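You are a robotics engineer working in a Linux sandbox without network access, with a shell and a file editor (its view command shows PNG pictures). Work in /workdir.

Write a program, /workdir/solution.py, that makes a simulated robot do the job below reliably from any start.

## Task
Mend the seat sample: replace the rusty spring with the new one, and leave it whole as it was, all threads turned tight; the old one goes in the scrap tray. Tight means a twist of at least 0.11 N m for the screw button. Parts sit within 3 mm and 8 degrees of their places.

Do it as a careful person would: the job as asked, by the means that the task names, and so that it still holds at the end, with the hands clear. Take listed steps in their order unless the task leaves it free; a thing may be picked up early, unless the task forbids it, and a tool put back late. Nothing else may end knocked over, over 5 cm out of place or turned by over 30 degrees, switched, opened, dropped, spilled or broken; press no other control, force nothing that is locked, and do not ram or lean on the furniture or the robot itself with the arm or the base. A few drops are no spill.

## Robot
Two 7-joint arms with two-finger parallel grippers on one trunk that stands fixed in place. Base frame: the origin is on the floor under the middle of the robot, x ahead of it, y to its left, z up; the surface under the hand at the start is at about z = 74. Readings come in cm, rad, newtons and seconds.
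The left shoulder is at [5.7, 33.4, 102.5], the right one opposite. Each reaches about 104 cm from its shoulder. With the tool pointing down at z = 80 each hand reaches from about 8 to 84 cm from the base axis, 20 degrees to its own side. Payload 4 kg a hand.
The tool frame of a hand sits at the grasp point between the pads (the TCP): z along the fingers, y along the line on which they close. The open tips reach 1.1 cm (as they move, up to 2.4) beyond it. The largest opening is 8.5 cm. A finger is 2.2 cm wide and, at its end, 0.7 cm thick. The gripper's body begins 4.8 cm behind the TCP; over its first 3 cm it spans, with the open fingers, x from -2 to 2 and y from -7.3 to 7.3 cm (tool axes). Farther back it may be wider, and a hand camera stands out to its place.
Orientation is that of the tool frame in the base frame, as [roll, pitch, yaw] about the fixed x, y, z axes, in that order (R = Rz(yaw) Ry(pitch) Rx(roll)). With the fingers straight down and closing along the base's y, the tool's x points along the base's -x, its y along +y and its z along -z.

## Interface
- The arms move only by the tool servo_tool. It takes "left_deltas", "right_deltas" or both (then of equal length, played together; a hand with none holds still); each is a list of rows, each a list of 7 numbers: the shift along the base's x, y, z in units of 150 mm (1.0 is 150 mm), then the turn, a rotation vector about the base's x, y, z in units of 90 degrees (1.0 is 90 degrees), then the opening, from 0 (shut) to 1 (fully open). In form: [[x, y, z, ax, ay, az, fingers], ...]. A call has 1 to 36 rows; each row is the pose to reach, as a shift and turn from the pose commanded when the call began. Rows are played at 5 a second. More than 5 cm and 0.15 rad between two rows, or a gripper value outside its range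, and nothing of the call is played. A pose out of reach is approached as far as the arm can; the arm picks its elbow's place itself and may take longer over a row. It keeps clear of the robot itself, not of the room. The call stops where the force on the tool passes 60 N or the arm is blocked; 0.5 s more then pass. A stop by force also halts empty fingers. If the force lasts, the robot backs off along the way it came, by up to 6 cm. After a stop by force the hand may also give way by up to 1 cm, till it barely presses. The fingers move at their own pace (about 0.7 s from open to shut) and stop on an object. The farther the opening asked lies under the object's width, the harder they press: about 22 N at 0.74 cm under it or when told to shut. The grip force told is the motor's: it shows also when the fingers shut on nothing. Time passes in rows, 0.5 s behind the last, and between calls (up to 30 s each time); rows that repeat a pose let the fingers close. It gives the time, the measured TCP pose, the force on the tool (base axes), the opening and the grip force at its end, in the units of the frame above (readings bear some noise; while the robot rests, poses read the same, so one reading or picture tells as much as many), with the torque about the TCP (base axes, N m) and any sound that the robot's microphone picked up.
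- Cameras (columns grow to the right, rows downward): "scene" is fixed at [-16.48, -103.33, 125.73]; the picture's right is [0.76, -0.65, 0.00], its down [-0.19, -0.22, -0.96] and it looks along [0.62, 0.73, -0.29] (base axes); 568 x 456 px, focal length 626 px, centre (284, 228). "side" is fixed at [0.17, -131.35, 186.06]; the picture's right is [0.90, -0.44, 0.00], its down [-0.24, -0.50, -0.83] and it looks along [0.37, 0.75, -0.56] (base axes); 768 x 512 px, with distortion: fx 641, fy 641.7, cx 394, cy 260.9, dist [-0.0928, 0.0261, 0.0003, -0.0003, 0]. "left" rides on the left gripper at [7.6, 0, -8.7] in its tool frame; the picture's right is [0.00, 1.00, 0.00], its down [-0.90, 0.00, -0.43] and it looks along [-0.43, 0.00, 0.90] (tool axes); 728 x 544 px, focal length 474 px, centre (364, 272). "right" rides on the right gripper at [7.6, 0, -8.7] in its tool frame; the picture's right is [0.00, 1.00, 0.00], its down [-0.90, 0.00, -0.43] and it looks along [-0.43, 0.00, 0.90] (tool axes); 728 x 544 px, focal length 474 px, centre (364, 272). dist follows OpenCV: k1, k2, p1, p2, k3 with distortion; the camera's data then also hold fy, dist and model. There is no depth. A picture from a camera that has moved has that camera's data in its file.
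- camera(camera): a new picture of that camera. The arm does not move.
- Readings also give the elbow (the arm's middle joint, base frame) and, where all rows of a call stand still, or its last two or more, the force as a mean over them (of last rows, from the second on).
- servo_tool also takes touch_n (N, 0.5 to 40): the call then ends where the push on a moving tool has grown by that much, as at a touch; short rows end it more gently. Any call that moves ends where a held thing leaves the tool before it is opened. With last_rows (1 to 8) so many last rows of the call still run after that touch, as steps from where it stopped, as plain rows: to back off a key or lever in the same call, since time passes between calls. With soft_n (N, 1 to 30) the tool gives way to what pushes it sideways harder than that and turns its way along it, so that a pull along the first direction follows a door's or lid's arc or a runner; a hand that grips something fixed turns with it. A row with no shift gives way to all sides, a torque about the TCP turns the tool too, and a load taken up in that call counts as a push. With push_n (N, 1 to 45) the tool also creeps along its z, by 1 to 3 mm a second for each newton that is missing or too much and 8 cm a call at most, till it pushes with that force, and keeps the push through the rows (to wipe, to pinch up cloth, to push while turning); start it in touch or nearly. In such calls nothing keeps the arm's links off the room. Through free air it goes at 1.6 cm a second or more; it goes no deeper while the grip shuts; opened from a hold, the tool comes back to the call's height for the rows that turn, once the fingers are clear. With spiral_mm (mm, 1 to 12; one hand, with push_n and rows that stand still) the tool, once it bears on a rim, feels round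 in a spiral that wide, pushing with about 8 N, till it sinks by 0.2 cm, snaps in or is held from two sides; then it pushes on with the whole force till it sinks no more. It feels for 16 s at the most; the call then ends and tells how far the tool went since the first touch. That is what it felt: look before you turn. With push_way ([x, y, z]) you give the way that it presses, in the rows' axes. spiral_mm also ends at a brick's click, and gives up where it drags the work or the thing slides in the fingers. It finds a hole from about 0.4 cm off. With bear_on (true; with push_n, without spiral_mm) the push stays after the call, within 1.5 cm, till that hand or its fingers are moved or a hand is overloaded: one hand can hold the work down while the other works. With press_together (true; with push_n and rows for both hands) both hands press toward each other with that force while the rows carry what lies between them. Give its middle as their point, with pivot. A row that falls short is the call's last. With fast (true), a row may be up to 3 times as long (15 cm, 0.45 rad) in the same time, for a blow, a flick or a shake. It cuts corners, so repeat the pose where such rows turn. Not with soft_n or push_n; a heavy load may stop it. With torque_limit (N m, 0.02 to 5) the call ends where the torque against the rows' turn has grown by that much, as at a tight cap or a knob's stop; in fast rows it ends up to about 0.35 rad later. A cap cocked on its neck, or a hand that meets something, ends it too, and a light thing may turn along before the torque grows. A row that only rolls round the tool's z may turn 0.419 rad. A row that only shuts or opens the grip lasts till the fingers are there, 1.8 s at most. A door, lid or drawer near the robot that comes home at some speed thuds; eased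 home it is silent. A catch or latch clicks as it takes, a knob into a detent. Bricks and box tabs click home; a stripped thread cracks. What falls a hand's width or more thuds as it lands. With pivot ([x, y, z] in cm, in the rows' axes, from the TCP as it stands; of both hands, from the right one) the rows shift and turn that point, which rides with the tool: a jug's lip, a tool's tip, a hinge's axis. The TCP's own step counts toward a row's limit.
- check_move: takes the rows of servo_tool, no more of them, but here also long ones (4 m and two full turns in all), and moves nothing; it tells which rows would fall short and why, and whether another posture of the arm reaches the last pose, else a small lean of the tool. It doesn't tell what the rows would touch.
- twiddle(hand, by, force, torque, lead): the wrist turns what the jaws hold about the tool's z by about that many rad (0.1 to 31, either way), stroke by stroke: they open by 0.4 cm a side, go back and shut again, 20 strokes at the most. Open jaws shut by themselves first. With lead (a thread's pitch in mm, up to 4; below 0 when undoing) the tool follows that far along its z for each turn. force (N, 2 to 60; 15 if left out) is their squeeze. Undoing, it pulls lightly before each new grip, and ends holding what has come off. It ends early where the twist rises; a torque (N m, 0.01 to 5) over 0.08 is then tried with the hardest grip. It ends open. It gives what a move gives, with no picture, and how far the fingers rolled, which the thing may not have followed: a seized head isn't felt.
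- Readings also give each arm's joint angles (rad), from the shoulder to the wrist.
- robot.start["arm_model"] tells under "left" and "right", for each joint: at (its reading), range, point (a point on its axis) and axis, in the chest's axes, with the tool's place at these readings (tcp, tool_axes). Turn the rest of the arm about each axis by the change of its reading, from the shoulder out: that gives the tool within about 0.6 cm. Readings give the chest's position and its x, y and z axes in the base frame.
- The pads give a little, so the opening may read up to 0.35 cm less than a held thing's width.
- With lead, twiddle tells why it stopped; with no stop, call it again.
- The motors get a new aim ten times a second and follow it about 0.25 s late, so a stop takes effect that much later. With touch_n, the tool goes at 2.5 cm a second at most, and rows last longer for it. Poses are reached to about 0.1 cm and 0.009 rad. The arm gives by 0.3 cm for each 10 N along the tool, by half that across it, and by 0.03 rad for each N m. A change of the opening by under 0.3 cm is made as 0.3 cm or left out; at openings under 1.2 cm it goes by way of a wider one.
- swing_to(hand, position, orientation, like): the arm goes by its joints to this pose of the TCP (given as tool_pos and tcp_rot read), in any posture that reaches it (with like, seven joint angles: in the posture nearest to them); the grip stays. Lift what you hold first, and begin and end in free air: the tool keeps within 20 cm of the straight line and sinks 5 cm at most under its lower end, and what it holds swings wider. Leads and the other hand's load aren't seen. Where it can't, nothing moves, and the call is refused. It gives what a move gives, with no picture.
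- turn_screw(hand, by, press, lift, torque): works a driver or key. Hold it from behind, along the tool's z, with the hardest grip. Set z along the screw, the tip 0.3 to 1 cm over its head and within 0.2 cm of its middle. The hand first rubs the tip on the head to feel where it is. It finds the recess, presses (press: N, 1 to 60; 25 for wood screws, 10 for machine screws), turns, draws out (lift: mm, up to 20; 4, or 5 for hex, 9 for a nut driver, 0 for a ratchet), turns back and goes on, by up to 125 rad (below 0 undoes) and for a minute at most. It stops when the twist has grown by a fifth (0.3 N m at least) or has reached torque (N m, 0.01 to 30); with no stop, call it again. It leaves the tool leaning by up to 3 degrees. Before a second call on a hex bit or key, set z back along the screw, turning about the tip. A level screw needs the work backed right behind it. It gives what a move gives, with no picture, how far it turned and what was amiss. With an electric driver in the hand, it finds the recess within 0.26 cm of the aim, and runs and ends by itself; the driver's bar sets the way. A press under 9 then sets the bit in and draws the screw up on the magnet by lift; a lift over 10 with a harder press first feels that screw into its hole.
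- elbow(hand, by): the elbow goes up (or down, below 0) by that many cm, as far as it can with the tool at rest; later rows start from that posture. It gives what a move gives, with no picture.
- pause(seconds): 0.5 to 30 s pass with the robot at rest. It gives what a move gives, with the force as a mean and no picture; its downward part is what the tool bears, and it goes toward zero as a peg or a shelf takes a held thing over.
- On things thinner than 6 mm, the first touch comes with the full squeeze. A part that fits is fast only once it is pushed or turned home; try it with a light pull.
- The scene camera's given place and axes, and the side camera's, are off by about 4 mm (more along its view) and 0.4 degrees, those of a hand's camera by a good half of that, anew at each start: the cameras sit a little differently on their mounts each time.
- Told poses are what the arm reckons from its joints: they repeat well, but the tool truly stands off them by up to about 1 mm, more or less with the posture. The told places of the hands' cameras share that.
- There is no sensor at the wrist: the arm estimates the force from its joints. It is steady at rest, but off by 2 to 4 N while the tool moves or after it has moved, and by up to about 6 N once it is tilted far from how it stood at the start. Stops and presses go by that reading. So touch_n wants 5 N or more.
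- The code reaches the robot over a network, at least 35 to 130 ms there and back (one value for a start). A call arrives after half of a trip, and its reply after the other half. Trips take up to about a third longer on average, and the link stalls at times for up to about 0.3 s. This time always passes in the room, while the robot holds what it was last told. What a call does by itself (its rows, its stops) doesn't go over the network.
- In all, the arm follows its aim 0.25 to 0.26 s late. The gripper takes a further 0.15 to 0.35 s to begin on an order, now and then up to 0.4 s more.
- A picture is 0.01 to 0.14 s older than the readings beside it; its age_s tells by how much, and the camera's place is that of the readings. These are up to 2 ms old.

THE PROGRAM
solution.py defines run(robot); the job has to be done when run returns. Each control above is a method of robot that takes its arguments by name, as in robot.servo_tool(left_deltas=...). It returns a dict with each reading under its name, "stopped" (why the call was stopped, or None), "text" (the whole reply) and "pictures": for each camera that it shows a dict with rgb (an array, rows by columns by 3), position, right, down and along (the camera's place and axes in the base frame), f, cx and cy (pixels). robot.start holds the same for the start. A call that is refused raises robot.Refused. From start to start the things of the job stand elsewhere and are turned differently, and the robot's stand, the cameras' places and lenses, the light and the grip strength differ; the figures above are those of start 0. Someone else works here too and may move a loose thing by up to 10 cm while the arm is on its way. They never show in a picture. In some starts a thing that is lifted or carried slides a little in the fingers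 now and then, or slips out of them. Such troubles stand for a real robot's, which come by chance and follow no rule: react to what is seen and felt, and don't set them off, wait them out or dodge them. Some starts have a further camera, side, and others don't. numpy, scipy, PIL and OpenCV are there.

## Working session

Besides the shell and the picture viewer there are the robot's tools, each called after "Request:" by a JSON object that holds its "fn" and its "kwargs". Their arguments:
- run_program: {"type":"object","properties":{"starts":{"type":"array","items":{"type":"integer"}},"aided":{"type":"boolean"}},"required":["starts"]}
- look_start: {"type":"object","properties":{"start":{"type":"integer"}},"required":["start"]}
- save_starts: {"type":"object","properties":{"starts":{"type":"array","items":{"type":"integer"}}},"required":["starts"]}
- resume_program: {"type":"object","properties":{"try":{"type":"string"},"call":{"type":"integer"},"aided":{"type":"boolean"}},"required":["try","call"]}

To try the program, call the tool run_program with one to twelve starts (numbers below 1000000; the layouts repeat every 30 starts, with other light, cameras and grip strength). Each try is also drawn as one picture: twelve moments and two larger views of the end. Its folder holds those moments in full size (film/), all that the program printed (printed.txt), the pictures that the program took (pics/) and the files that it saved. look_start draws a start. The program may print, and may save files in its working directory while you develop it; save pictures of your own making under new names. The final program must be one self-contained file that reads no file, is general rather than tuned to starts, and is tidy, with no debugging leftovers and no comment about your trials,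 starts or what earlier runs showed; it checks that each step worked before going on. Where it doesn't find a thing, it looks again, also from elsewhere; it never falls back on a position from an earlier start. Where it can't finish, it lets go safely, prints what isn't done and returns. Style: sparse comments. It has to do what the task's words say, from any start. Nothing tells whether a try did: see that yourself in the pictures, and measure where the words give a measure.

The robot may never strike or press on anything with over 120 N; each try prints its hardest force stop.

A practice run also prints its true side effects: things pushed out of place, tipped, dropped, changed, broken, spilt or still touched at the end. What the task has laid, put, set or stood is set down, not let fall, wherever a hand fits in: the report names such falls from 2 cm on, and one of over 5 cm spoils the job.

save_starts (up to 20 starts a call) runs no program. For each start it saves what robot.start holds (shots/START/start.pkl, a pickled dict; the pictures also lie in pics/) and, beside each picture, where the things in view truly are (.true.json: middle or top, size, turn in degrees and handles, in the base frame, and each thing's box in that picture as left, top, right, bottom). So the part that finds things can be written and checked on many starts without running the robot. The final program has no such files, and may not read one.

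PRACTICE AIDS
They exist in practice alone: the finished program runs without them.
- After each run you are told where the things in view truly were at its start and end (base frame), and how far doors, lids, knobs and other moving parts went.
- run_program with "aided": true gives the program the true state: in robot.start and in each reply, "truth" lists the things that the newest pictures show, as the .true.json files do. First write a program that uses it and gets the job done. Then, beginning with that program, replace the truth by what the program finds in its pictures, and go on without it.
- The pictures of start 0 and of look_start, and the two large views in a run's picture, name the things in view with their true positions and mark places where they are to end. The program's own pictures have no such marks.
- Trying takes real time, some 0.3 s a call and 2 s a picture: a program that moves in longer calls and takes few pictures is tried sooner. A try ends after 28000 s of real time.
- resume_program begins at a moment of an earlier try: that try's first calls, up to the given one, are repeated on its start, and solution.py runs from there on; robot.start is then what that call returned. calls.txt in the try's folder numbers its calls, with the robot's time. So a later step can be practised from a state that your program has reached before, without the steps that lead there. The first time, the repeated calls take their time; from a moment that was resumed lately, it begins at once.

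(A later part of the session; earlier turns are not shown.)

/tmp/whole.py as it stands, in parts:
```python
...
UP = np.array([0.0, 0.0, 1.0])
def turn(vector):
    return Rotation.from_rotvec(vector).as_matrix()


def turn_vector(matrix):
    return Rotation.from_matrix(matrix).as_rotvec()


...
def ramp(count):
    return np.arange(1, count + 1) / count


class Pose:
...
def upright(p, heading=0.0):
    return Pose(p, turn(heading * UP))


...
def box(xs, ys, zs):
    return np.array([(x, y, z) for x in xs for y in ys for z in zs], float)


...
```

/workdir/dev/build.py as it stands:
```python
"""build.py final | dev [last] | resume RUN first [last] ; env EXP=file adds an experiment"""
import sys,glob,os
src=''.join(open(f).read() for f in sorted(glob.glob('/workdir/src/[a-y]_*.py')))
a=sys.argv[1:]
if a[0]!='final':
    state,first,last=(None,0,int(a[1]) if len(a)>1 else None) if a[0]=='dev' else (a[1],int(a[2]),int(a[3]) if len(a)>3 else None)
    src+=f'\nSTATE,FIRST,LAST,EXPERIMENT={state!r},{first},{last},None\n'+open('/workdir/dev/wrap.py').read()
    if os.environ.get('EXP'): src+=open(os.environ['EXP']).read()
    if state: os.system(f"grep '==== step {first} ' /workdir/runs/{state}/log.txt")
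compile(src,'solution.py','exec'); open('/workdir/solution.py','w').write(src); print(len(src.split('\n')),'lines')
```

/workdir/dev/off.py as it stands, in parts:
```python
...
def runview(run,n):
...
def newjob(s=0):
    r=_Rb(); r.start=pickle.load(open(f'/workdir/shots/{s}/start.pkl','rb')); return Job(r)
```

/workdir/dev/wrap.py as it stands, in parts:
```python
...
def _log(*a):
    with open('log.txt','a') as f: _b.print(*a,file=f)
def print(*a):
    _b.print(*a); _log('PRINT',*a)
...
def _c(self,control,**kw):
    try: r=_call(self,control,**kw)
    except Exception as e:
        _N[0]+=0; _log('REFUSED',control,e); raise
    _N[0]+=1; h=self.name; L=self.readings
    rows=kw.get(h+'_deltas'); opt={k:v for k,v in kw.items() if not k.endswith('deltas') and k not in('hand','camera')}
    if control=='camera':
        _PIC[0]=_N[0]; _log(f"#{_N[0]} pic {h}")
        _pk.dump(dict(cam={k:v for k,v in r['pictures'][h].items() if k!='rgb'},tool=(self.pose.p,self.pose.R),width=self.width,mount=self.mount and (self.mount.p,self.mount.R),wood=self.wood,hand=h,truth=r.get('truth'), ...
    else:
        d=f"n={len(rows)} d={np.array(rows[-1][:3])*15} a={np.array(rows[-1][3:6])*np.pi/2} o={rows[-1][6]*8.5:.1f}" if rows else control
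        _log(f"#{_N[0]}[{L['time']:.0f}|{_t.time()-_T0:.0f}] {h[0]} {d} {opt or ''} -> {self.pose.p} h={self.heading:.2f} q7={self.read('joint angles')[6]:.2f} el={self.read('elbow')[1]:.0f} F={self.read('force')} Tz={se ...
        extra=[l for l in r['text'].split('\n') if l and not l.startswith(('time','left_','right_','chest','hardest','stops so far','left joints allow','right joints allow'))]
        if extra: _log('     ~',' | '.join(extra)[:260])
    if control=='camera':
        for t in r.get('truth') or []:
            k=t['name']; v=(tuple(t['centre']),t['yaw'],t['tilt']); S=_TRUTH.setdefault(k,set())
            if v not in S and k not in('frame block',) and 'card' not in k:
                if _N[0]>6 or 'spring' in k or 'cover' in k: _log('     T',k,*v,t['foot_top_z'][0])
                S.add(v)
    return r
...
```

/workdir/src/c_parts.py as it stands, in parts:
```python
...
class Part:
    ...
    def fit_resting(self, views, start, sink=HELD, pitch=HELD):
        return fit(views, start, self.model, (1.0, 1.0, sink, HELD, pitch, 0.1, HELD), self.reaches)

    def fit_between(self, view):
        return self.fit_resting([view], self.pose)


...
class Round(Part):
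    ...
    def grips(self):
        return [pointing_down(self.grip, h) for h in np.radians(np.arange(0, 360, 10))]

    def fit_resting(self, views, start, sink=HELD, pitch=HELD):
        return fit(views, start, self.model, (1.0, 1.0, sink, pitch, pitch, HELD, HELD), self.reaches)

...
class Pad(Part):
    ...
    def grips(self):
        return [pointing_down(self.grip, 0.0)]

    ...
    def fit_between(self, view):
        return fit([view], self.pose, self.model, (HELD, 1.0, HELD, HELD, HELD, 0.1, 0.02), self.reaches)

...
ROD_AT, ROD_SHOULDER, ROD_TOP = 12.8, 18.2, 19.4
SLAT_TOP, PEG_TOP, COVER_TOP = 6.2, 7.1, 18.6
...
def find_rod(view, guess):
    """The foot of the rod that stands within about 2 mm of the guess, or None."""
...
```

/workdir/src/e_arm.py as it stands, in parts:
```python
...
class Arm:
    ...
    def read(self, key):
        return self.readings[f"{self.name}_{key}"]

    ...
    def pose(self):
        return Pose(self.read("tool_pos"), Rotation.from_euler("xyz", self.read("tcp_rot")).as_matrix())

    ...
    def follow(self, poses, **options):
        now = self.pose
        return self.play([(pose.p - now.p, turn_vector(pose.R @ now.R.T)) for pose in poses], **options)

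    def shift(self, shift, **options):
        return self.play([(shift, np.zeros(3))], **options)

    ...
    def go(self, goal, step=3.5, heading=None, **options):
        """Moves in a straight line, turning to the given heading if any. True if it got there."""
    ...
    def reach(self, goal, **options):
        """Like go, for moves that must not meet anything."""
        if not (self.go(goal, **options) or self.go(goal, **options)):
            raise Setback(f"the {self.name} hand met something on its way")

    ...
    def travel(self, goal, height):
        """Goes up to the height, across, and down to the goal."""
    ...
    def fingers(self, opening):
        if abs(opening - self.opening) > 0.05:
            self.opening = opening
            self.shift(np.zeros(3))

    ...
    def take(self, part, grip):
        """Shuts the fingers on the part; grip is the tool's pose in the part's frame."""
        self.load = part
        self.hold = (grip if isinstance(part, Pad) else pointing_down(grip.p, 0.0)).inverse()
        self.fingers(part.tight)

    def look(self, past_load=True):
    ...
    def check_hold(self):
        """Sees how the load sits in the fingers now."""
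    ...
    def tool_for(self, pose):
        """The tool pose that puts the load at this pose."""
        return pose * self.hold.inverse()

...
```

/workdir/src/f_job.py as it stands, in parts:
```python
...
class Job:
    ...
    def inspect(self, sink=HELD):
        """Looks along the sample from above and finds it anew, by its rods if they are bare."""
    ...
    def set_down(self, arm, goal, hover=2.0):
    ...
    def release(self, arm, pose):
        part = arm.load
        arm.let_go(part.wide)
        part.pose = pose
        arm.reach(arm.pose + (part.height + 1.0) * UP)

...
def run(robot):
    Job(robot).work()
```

```bash
cd /workdir; grep -E '^X|STOP' runs/016_start0/log.txt | cut -c1-210; tail -22 runs/016_start0/log.txt | grep '^#' | cut -c1-200
```

```text
X --- cover pad
X gripped holes z [90.79 90.84] inhand z 2.38 rot [-0.21  0.04] w=5.48 gf=13.1 Fz=2.0 | true [60.5, 8.5, 91.7] foot 90.8 tilt 0
X lifted holes z [94.07 94.18] inhand z 2.41 rot [-0.37 -0.1 ] w=5.48 gf=13.2 Fz=-1.3 | true [60.5, 8.6, 95.0] foot 94.1 tilt 0
X on tips (0, 0, 0) 0 holes z [92.5 92.4] inhand z 2.38 rot [-0.29 -0.05] w=5.48 gf=12.7 Fz=-0.3 | true [60.5, 8.6, 93.3] foot 92.3 tilt 0
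X search 0 holes z [91.78 91.8 ] inhand z 2.39 rot [-0.17 -0.06] w=5.48 gf=13.3 Fz=-1.7 | true [60.5, 8.6, 92.7] foot 91.7 tilt 0
X down holes z [91.09 90.98] inhand z 2.40 rot [-0.16  0.03] w=5.48 gf=12.8 Fz=0.3 | true [60.5, 8.4, 91.9] foot 90.9 tilt 0
X lifted holes z [94.11 94.28] inhand z 2.39 rot [-0.37  0.04] w=5.48 gf=12.7 Fz=-1.2 | true [60.5, 8.6, 95.1] foot 94.1 tilt 0
X on tips (0.1, 0.08, 0) 0 holes z [92.42 92.36] inhand z 2.36 rot [-0.26  0.03] w=5.48 gf=13.0 Fz=-0.5 | true [60.4, 8.6, 93.3] foot 92.3 tilt 0
X search 0 holes z [92.2  92.22] inhand z 2.40 rot [-0.17  0.03] w=5.48 gf=13.2 Fz=7.7 | true [60.4, 8.6, 93.1] foot 92.2 tilt 0
X search 1 holes z [91.3  91.31] inhand z 2.38 rot [-0.25  0.04] w=5.48 gf=12.7 Fz=1.1 | true [60.4, 8.6, 92.2] foot 91.3 tilt 0
X down holes z [91.03 91.  ] inhand z 2.38 rot [-0.22  0.06] w=5.48 gf=13.2 Fz=0.4 | true [60.5, 8.6, 91.9] foot 90.9 tilt 0
X lifted holes z [94.16 94.2 ] inhand z 2.41 rot [-0.32  0.03] w=5.48 gf=12.7 Fz=-1.7 | true [60.4, 8.5, 95.1] foot 94.1 tilt 0
X --- soft foam pad
#236[440|816] l n=1 d=[0. 0. 0.] a=[0. 0. 0.] o=4.9  -> [60.56  8.64 91.58] h=1.58 q7=-1.78 el=15 F=[-1.0, -0.9, 0.4] Tz=0.14 w=5.04 gf=2.1 STOP
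X gripped holes z [89.13 89.18] inhand z 2.43 rot [-0.28  0.14] w=5.04 gf=2.1 Fz=0.4 | true [60.6, 8.5, 90.0] foot 89.2 tilt 0
X lifted holes z [94.12 94.15] inhand z 2.50 rot [-0.17  0.19] w=5.04 gf=1.4 Fz=-0.8 | true [60.5, 8.6, 95.0] foot 94.2 tilt 0
X on tips (0, 0, 0) 0 holes z [92.79 92.17] inhand z 2.45 rot [1.28 0.  ] w=5.0 gf=1.7 Fz=-0.8 | true [60.4, 8.6, 93.3] foot 92.1 tilt 1
X search 0 holes z [91.76 91.72] inhand z 2.39 rot [ 1.45 -0.02] w=5.0 gf=2.1 Fz=-0.4 | true [60.5, 8.6, 92.6] foot 91.7 tilt 0
X down holes z [89.53 89.45] inhand z 2.42 rot [1.54 0.  ] w=5.0 gf=1.9 Fz=-0.4 | true [60.4, 8.6, 90.3] foot 89.5 tilt 0
X lifted holes z [94.   94.38] inhand z 2.40 rot [0.94 0.03] w=5.0 gf=1.9 Fz=0.1 | true [60.4, 8.5, 95.0] foot 94.0 tilt 1
X on tips (0.1, 0.08, 0) 0 holes z [92.67 92.77] inhand z 2.03 rot [ 0.97 -0.05] w=5.0 gf=1.3 Fz=0.1 | true [60.4, 8.6, 93.6] foot 92.7 tilt 0
#252[469|869] l n=36 d=[-0.03  0.06 -0.99] a=[ 0. -0.  0.] o=4.9  -> [60.43  8.97 93.72] h=1.57 q7=-1.77 el=16 F=[2.0, -0.9, 1.1] Tz=0.06 w=5.0 gf=0.4 
```

```bash
cd /workdir; grep -A1 '^#236' runs/016_start0/log.txt | tail -1; cat > /tmp/a.py <<'E'
exec(open('/workdir/dev/off.py').read())
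job=newjob()
for run in('015_start0','015_start10','015_start20'):
  ns=sorted(int(os.path.basename(f)[1:-4]) for f in glob.glob(f'/workdir/runs/{run}/v*.pkl'))
  for n in ns[4:]:
    d=pickle.load(open(f'runs/{run}/v{n}.pkl','rb'))
    if d['hand']!='left' or d['hold'] or abs(d['tool'][0][2]-105.4)>.4 or abs(d['tool'][0][1]-15.1)>.5: continue
    v=runview(run,n); T={t['name']:t for t in v.truth}; fb=[t['centre'] for t in v.truth if t['name']=='frame block']
    cx=np.mean([t['centre'][0] for t in v.truth if t['name'] in('frame block','edge foam block')])
    on=[p for p in job.pads if p.name in T and abs(T[p.name]['centre'][0]-cx)<1 and abs(T[p.name]['foot_top_z'][0]-74-p.level)<.3]
    out=[run[4:],n]
    if on:
        p=on[-1]; c=T[p.name]['centre']; f=p.fit_resting([v],upright((c[0],c[1],74+p.level),np.pi/2)); out+=[p.name[:4],(f.pose.p-c)[:2].round(2),round(np.degrees(f.pose.heading)-90,2),round(f.sure,2)]
    for y in(21.3,-4.3):
        r=find_rod(v,np.array([cx,y+.1,74.])); out+=[None if r is None else (r-(cx,y,74))[:2].round(2)]
    print(*out)
E
python3 /tmp/a.py
```

```text
     ~ stopped in row 1 (left hand): the held thing left the tool; the commanded pose is now the measured one
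start0 11 cove [0.07 0.16] 0.11 0.75 None [0.2  0.44]
start0 186 cove [0.07 0.12] 0.08 0.74 [0.07 0.07] [ 0.12 -0.09]
start0 207 soft [0.11 0.15] 0.18 0.73 [0.02 0.26] [0.06 0.12]
start0 227 firm [0.08 0.15] 0.18 0.74 [0.03 0.15] [0.2  0.23]
start0 247 felt [0.05 0.16] 0.12 0.71 [0.02 0.15] [0.04 0.27]
start0 267 [-0.01  0.21] [0.21 0.09]
start0 316 [0.05 0.14] [0.11 0.19]
start0 352 [0.06 0.09] [-0.   -0.11]
start10 10 cove [-0.    0.03] -0.23 0.75 None None
start10 194 cove [ 0.02 -0.01] -0.2 0.71 [0.01 0.02] [-0.   -0.08]
start10 215 soft [-0.01 -0.01] -0.24 0.75 [0.09 0.08] [-0.09  0.11]
start10 235 firm [-0.04 -0.  ] -0.2 0.73 [ 0.03 -0.01] [-0.06  0.23]
start20 182 cove [-0.04  0.22] -0.05 0.74 [-0.    0.18] [-0.03  0.09]
start20 205 soft [-0.04  0.24] 0.06 0.75 [-0.02  0.25] [-0.05  0.2 ]
start20 227 firm [-0.04  0.21] 0.01 0.75 [-0.02  0.23] [-0.03  0.2 ]
start20 249 felt [-0.03  0.28] -0.02 0.73 [-0.02  0.28] [-0.03  0.37]
start20 271 [-0.06  0.27] [-0.18  0.36]
start20 320 [-0.03  0.22] [-0.04  0.17]
start20 353 felt [-0.07  0.22] 0.01 0.74 [-0.02  0.25] [-0.05  0.19]
start20 395 firm [-0.02  0.11] 0.26 0.75 [0.01 0.17] [-0.05  0.18]
start20 480 soft [-0.02  0.22] -0.07 0.75 [-0.    0.22] [0.05 0.24]
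start20 507 cove [-0.02  0.16] -0.1 0.91 [0.04 0.2 ] [0.01 0.03]
```

```bash
cd /workdir; cat > dev/x1.py <<'E'

Arm.lose_load=lambda self:None
def EXPERIMENT(job):
    arm=job.left; rng=np.random.default_rng(1); out=[]
    def chk(tag):
        arm.check_hold(); P=arm.pose*arm.hold; H=P(box((ROD_AT,-ROD_AT),(0,),(0,)))-job.table.top
        t=[t for t in arm.readings['truth'] if t['name']==pad.name][0]
        out.append(f"{tag} {H[0,2]-ROD_SHOULDER:.2f},{H[1,2]-ROD_SHOULDER:.2f} z{arm.hold.p[2]:.2f} p{np.degrees(turn_vector(arm.hold.R@np.diag([1,-1,-1])))[1]:.1f} gf{arm.read('gripper_force')} T{t['centre'][2]-pad.height/2-92.2:.1f}/{t['tilt']}")
        return H[:,2]
    def flush(): _log('X',' | '.join(out)); out.clear()
    def search(S,z0,z1,tilt,size):
        poses=[]
        for k,t in enumerate(ramp(36)):
            a=size*min(1,8*(1-t)+.0)
            poses.append(arm.tool_for(S*Pose((a*.1*np.sin(k*.43),a*.1*np.sin(k*1.26),z0+(z1-z0)*t),turn((0,tilt,0))@turn((0,0,a*.004*np.sin(k*.77))))))
        arm.follow(poses)
    def seize(tight):
        pad.tight=tight; job.inspect(); grip=pad.grips()[0]
        arm.fingers(pad.wide); job.travel(arm,pad.pose*grip+(pad.height+1)*UP); arm.reach(pad.pose*grip,step=.5)
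        pad.pose=pad.fit_between(arm.look()).pose; arm.go(pad.pose*grip); arm.take(pad,grip); arm.shift(np.zeros(3)); chk(f'grip {tight} w{arm.width}'); flush()
    for pad in job.pads[::-1]:
        _log('X ---',pad.name)
        for tight,tilt in [(4.9,0),(4.9,.02),(4.7,0),(4.7,.02)] if pad is not job.pads[-1] else []:
            seize(tight); S=job.sample; ok=True
            for trial in range(2):
                arm.go(arm.tool_for(S+(ROD_TOP+.8)*UP),step=.4); chk('up')
                err=rng.normal(size=3)*(.05,.04,.002); E=S*upright((err[0],err[1],0),err[2]); lead=tilt*ROD_AT
                arm.go(arm.tool_for(E*Pose((0,0,ROD_TOP+.3+lead),turn((0,tilt,0)))))
                search(E,ROD_TOP+.1+lead,ROD_SHOULDER+.2+lead,tilt,.7); chk(f'tips t{tilt}')
                for k in range(5):
                    search(E,ROD_SHOULDER+.15+(lead if k==0 else 0),ROD_SHOULDER-.45-(lead if k==0 else 0),tilt if k==0 else 0,1+.2*k); z=chk(f's{k}')
                    if z.max()<ROD_SHOULDER-.25: break
                else: flush(); ok=False; continue
                ok=True; arm.go(arm.tool_for(S+(pad.level+.3)*UP),step=.4); chk('down'); flush()
            if not ok: _log('X gave up'); return
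            arm.go(arm.tool_for(S+(pad.level-.05)*UP),step=.2); job.release(arm,S+pad.level*UP)
        seize(4.9); arm.go(arm.tool_for(job.sample+(ROD_TOP+.8)*UP),step=.4); chk('up'); flush()
        job.fitted.remove(pad); job.set_down(arm,job.stack+(COVER_TOP-pad.level-pad.height)*UP)
E
EXP=dev/x1.py python3 dev/build.py resume 015_start0 3
```

```text
==== step 3 take off the cover pad at call 182
1376 lines
```

Request:
{"fn": "resume_program", "kwargs": {"try": "015_start0", "call": 182, "aided": true}}

```text
start 0: the program ran to its end; ended at 376 s after 9 calls; force stops 0; side effects: none; picture: runs/017_start0/film.png
truly, at the start (base frame, cm): frame block middle [60.5, 21.3, 77.9], turned -90.0 degrees; frame block middle [60.5, -4.3, 77.9], turned -90.0 degrees; seat slat middle [60.5, 8.5, 80.1], turned -90.0 degrees; spring middle [60.5, 16.6, 83.2], turned -90.0 degrees; spring middle [58.0, 32.7, 77.0], turned 35.0 degrees; spring middle [60.5, 5.8, 83.2], turned -90.0 degrees; spring middle [60.5, 0.4, 83.2], turned -90.0 degrees; edge foam block middle [60.5, 21.3, 83.2], turned -90.0 degrees; edge foam block middle [60.5, -4.3, 83.2], turned -90.0 degrees; felt pad middle [60.5, 8.5, 86.8], turned -90.0 degrees; firm foam pad middle [60.5, 8.5, 88.3], turned -90.0 degrees; soft foam pad middle [60.5, 8.5, 90.0], turned -90.0 degrees; cover pad middle [60.5, 8.5, 91.7], turned -90.0 degrees; screw button middle [60.5, 21.3, 93.4], turned -90.0 degrees; screw button middle [60.5, -4.3, 93.4], turned -90.0 degrees; rusty spring middle [60.5, 11.2, 83.2], turned -90.0 degrees
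truly, at the end (base frame, cm): frame block middle [60.5, 21.3, 77.9], turned -90.0 degrees; frame block middle [60.5, -4.3, 77.9], turned -90.0 degrees; seat slat middle [60.5, 8.5, 80.1], turned -90.0 degrees; spring middle [60.5, 16.6, 83.2], turned -90.0 degrees; spring middle [58.0, 32.7, 77.0], turned 35.0 degrees; spring middle [60.5, 5.8, 83.2], turned -90.0 degrees; spring middle [60.5, 0.4, 83.2], turned -90.0 degrees; edge foam block middle [60.5, 21.3, 83.2], turned -90.0 degrees; edge foam block middle [60.5, -4.3, 83.2], turned -90.0 degrees; felt pad middle [60.5, 8.5, 86.8], turned -90.0 degrees; firm foam pad middle [60.5, 8.5, 88.3], turned -90.0 degrees; soft foam pad middle [60.5, 8.5, 90.0], turned -90.0 degrees; cover pad middle [60.5, 8.5, 91.7], turned -90.0 degrees; screw button middle [60.9, -17.0, 74.9], turned -42.0 degrees; rusty spring middle [60.5, 11.2, 83.2], turned -90.0 degrees; scrap tray top [48.5, -18.5, 74.4], turned -90.0 degrees
(arm.tool_for(job.sample+(ROD_TOP+.8)*UP),step=.4); chk('up'); flush()
    ~~~~~^^^^^
  File "solution.py", line 1357, in seize
    pad.pose=pad.fit_between(arm.look()).pose; arm.go(pad.pose*grip); arm.take(pad,grip); arm.shift(np.zeros(3)); chk(f'grip {tight} w{arm.width}'); flush()
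                             ~~~~~~~~^^
  File "solution.py", line 697, in look
    reply = self.call("camera", camera=self.name)
  File "solution.py", line 1274, in _c
    k=t['name']; v=(tuple(t['centre']),t['yaw'],t['tilt']); S=_TRUTH.setdefault(k,set())
                          ~^^^^^^^^^^
KeyError: 'centre'
```

```bash
cd /workdir; sed -i "s/        for t in r.get('truth') or \[\]:/        for t in [t for t in r.get('truth') or [] if 'centre' in t and 'tilt' in t]:/" dev/wrap.py; EXP=dev/x1.py python3 dev/build.py resume 015_start0 3; tail -12 runs/017_start0/log.txt | cut -c1-150 | head -3; grep -c . runs/017_start0/log.txt; grep '^#' runs/017_start0/log.txt | cut -c1-120
```

```text
==== step 3 take off the cover pad at call 182
1376 lines
    ~~~~~^^^^^
  File "solution.py", line 1357, in seize
    pad.pose=pad.fit_between(arm.look()).pose; arm.go(pad.pose*grip); arm.take(pad,grip); arm.shift(np.zeros(3)); chk(f'grip {tight} w{arm.width}'); f
49
#183[367|1] l n=3 d=[0.   0.   9.11] a=[0. 0. 0.] o=4.6  -> [72.92 26.89 98.31] h=2.62 q7=-2.59 el=27 F=[-0.4, -0.3, -0.
#184[368|2] l n=1 d=[-0.48  0.08  1.17] a=[0. 0. 0.] o=4.6  -> [72.54 27.02 99.56] h=2.62 q7=-2.59 el=27 F=[0.6, -1.1, -
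#185[371|4] l n=9 d=[-11.98 -11.87   5.92] a=[ 0.01  0.   -1.04] o=4.6  -> [ 60.46  15.14 105.57] h=1.57 q7=-1.72 el=20 
#186 pic left
#187[372|6] l n=1 d=[0. 0. 0.] a=[0. 0. 0.] o=7.0  -> [ 60.5   15.15 105.52] h=1.57 q7=-1.72 el=20 F=[1.7, -0.4, 0.0] Tz
#188[374|6] l n=3 d=[ 0.09 -6.51 -6.04] a=[-0.  0. -0.] o=7.0  -> [60.59  8.67 99.38] h=1.58 q7=-1.81 el=17 F=[0.1, -0.9
#189[374|7] l n=1 d=[-0.   -0.03 -3.45] a=[-0.  0. -0.] o=7.0  -> [60.64  8.61 96.15] h=1.57 q7=-1.80 el=16 F=[-0.2, -1.
#190[376|8] l n=7 d=[-0.05  0.03 -3.02] a=[ 0.    0.01 -0.  ] o=7.0  -> [60.61  8.61 92.97] h=1.56 q7=-1.78 el=16 F=[1.5
#191 pic left
```

Request:
{"fn": "resume_program", "kwargs": {"try": "015_start0", "call": 182, "aided": true}}

```text
start 0: the program ran to its end; ended at 487 s after 65 calls; force stops 0; side effects: seat firm is still touched; seat soft is still touched; picture: runs/018_start0/film.png
truly, at the start (base frame, cm): frame block middle [60.5, 21.3, 77.9], turned -90.0 degrees; frame block middle [60.5, -4.3, 77.9], turned -90.0 degrees; seat slat middle [60.5, 8.5, 80.1], turned -90.0 degrees; spring middle [60.5, 16.6, 83.2], turned -90.0 degrees; spring middle [58.0, 32.7, 77.0], turned 35.0 degrees; spring middle [60.5, 5.8, 83.2], turned -90.0 degrees; spring middle [60.5, 0.4, 83.2], turned -90.0 degrees; edge foam block middle [60.5, 21.3, 83.2], turned -90.0 degrees; edge foam block middle [60.5, -4.3, 83.2], turned -90.0 degrees; felt pad middle [60.5, 8.5, 86.8], turned -90.0 degrees; firm foam pad middle [60.5, 8.5, 88.3], turned -90.0 degrees; soft foam pad middle [60.5, 8.5, 90.0], turned -90.0 degrees; cover pad middle [60.5, 8.5, 91.7], turned -90.0 degrees; screw button middle [60.5, 21.3, 93.4], turned -90.0 degrees; screw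 button middle [60.5, -4.3, 93.4], turned -90.0 degrees; rusty spring middle [60.5, 11.2, 83.2], turned -90.0 degrees
truly, at the end (base frame, cm): frame block middle [60.5, 21.3, 77.9], turned -90.0 degrees; frame block middle [60.5, -4.3, 77.9], turned -90.0 degrees; seat slat middle [60.5, 8.5, 80.1], turned -90.0 degrees; spring middle [60.5, 16.6, 83.2], turned -90.0 degrees; spring middle [58.0, 32.7, 77.0], turned 35.0 degrees; spring middle [60.5, 5.8, 83.2], turned -90.0 degrees; spring middle [60.5, 0.4, 83.2], turned -90.0 degrees; edge foam block middle [60.5, 21.3, 83.2], turned -90.0 degrees; edge foam block middle [60.5, -4.3, 83.2], turned -90.0 degrees; felt pad middle [60.6, 8.5, 86.7], turned -90.0 degrees; firm foam pad middle [60.6, 8.5, 88.1], turned -90.0 degrees; soft foam pad middle [60.4, 8.4, 93.1], turned -90.0 degrees; cover pad middle [46.9, 8.9, 74.9], turned -90.0 degrees; screw button middle [60.9, -17.0, 74.9], turned -42.0 degrees; rusty spring middle [60.5, 11.2, 83.2], turned -90.0 degrees; scrap tray top [48.5, -18.5, 74.4], turned -90.0 degrees
```

```bash
cd /workdir; grep -E '^X' runs/018_start0/log.txt | cut -c1-520;  grep -A1 STOP runs/018_start0/log.txt | grep '~' | cut -c1-90 | sort | uniq -c; grep '^#' runs/018_start0/log.txt | grep -v pic | tail -14 | cut -c1-200 | sed 's/q7=.*el=[0-9]*//'
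```

```text
X --- cover pad
X grip 4.9 w5.48 -1.32,-1.32 z2.25 p0.1 gf13.0 T-1.4/1
X up 1.96,2.01 z2.31 p0.0 gf12.8 T2.0/1
X --- soft foam pad
X grip 4.9 w5.04 -3.06,-3.01 z2.37 p0.1 gf1.6 T-3.0/0
X up 1.11,2.83 z2.33 p-3.7 gf1.9 T2.0/4 | tips t0 0.17,0.19 z2.37 p-4.1 gf2.0 T0.2/0 | s0 -0.55,-0.55 z2.42 p-4.0 gf2.1 T-0.5/1 | down -2.73,-2.68 z2.45 p-4.1 gf1.2 T-2.7/1
X up 1.98,2.05 z2.52 p-4.2 gf1.8 T2.0/1 | tips t0 1.17,1.17 z1.67 p-4.0 gf2.0 T1.2/0 | s0 1.18,0.90 z0.05 p-3.4 gf1.3 T1.2/0 | s1 1.60,-0.35 z-0.66 p1.6 gf3.1 T1.2/2 | s2 -0.17,0.10 z-1.17 p0.6 gf12.3 T0.3/13 | s3 -0.17,-0.32 z-1.16 p0.9 gf12.4 T0.1/13 | s4 -0.17,-0.37 z-1.13 p1.4 gf12.0 T0.1/14
X gave up
      1      ~ stopped in row 1 (left hand): the held thing left the tool; the commanded pose is n
#222[413|53] l n=1 d=[0. 0. 0.] a=[0. 0. 0.] o=4.9  -> [60.54  8.93 91.51] h=1.57  F=[-0.1, -1.4, 0.2] Tz=0.03 w=5.04 gf=1.6 
#224[416|60] l n=13 d=[-0.   -0.18  5.04] a=[0.   0.01 0.  ] o=4.9  -> [60.54  8.84 96.48] h=1.57  F=[0.2, 0.6, -0.2] Tz=0.12 w=5.0 gf=1.9 
#226[417|62] l n=1 d=[-0.05 -0.07 -0.46] a=[0.07 0.01 0.  ] o=4.9  -> [60.49  8.65 96.06] h=1.57  F=[-0.1, -1.4, -0.3] Tz=0.13 w=5.0 gf=1.7 
#227[425|79] l n=36 d=[-0.    0.12 -1.34] a=[ 0.   -0.01  0.  ] o=4.9  -> [60.45  8.86 94.73] h=1.57  F=[0.2, -0.3, 0.2] Tz=0.2 w=5.0 gf=2.0 
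#229[433|103] l n=36 d=[ 0.02 -0.09 -0.63] a=[ 0. -0.  0.] o=4.9  -> [60.54  8.7  94.05] h=1.58  F=[0.5, -1.0, 0.6] Tz=-0.03 w=5.0 gf=2.1 
#231[435|108] l n=6 d=[-0.    0.05 -2.15] a=[ 0. -0. -0.] o=4.9  -> [60.49  8.79 91.93] h=1.58  F=[1.5, -0.7, 0.0] Tz=0.19 w=5.0 gf=1.2 
#233[438|115] l n=12 d=[ 0.04 -0.04  4.7 ] a=[ 0. -0. -0.] o=4.9  -> [60.51  8.72 96.61] h=1.58  F=[1.1, -1.0, -2.0] Tz=0.13 w=5.0 gf=1.8 
#235[439|117] l n=1 d=[-0.03 -1.52 -0.52] a=[ 0. -0.  0.] o=4.9  -> [60.51  7.2  96.05] h=1.58  F=[0.5, 0.1, 0.4] Tz=0.17 w=5.0 gf=1.5 
#236[447|137] l n=36 d=[-0.03 -0.   -1.26] a=[-0.  0. -0.] o=4.9  -> [60.45  7.25 94.92] h=1.58  F=[-0.5, -0.2, 2.1] Tz=0.14 w=5.04 gf=2.0 
#238[455|162] l n=36 d=[ 0.02 -0.06 -1.62] a=[ 0. -0. -0.] o=4.9  -> [60.52  7.12 93.26] h=1.57  F=[-0.2, -0.5, 2.1] Tz=0.11 w=5.04 gf=1.3 
#240[463|187] l n=36 d=[-0.07  1.55 -1.49] a=[-0.01  0.    0.  ] o=4.9  -> [60.53  8.66 92.14] h=1.57  F=[0.9, -0.7, 6.4] Tz=0.15 w=5.04 gf=3.1 
#242[471|209] l n=36 d=[-0.14 -0.07 -1.07] a=[-0.08  0.01 -0.03] o=4.9  -> [60.33  8.71 90.97] h=1.56  F=[1.1, -0.6, 4.7] Tz=0.62 w=5.71 gf=12.3 
#244[479|235] l n=36 d=[-0.02 -0.06 -0.41] a=[ 0.01 -0.01  0.  ] o=4.9  -> [60.4   8.72 90.77] h=1.56  F=[1.4, 0.8, 7.2] Tz=0.4 w=5.71 gf=12.4 
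#246[487|262] l n=36 d=[-0.09 -0.09 -0.21] a=[-0.01 -0.   -0.  ] o=4.9  -> [60.4   8.7  90.76] h=1.56  F=[0.5, 1.8, 10.3] Tz=0.35 w=5.71 gf=12.0 
```

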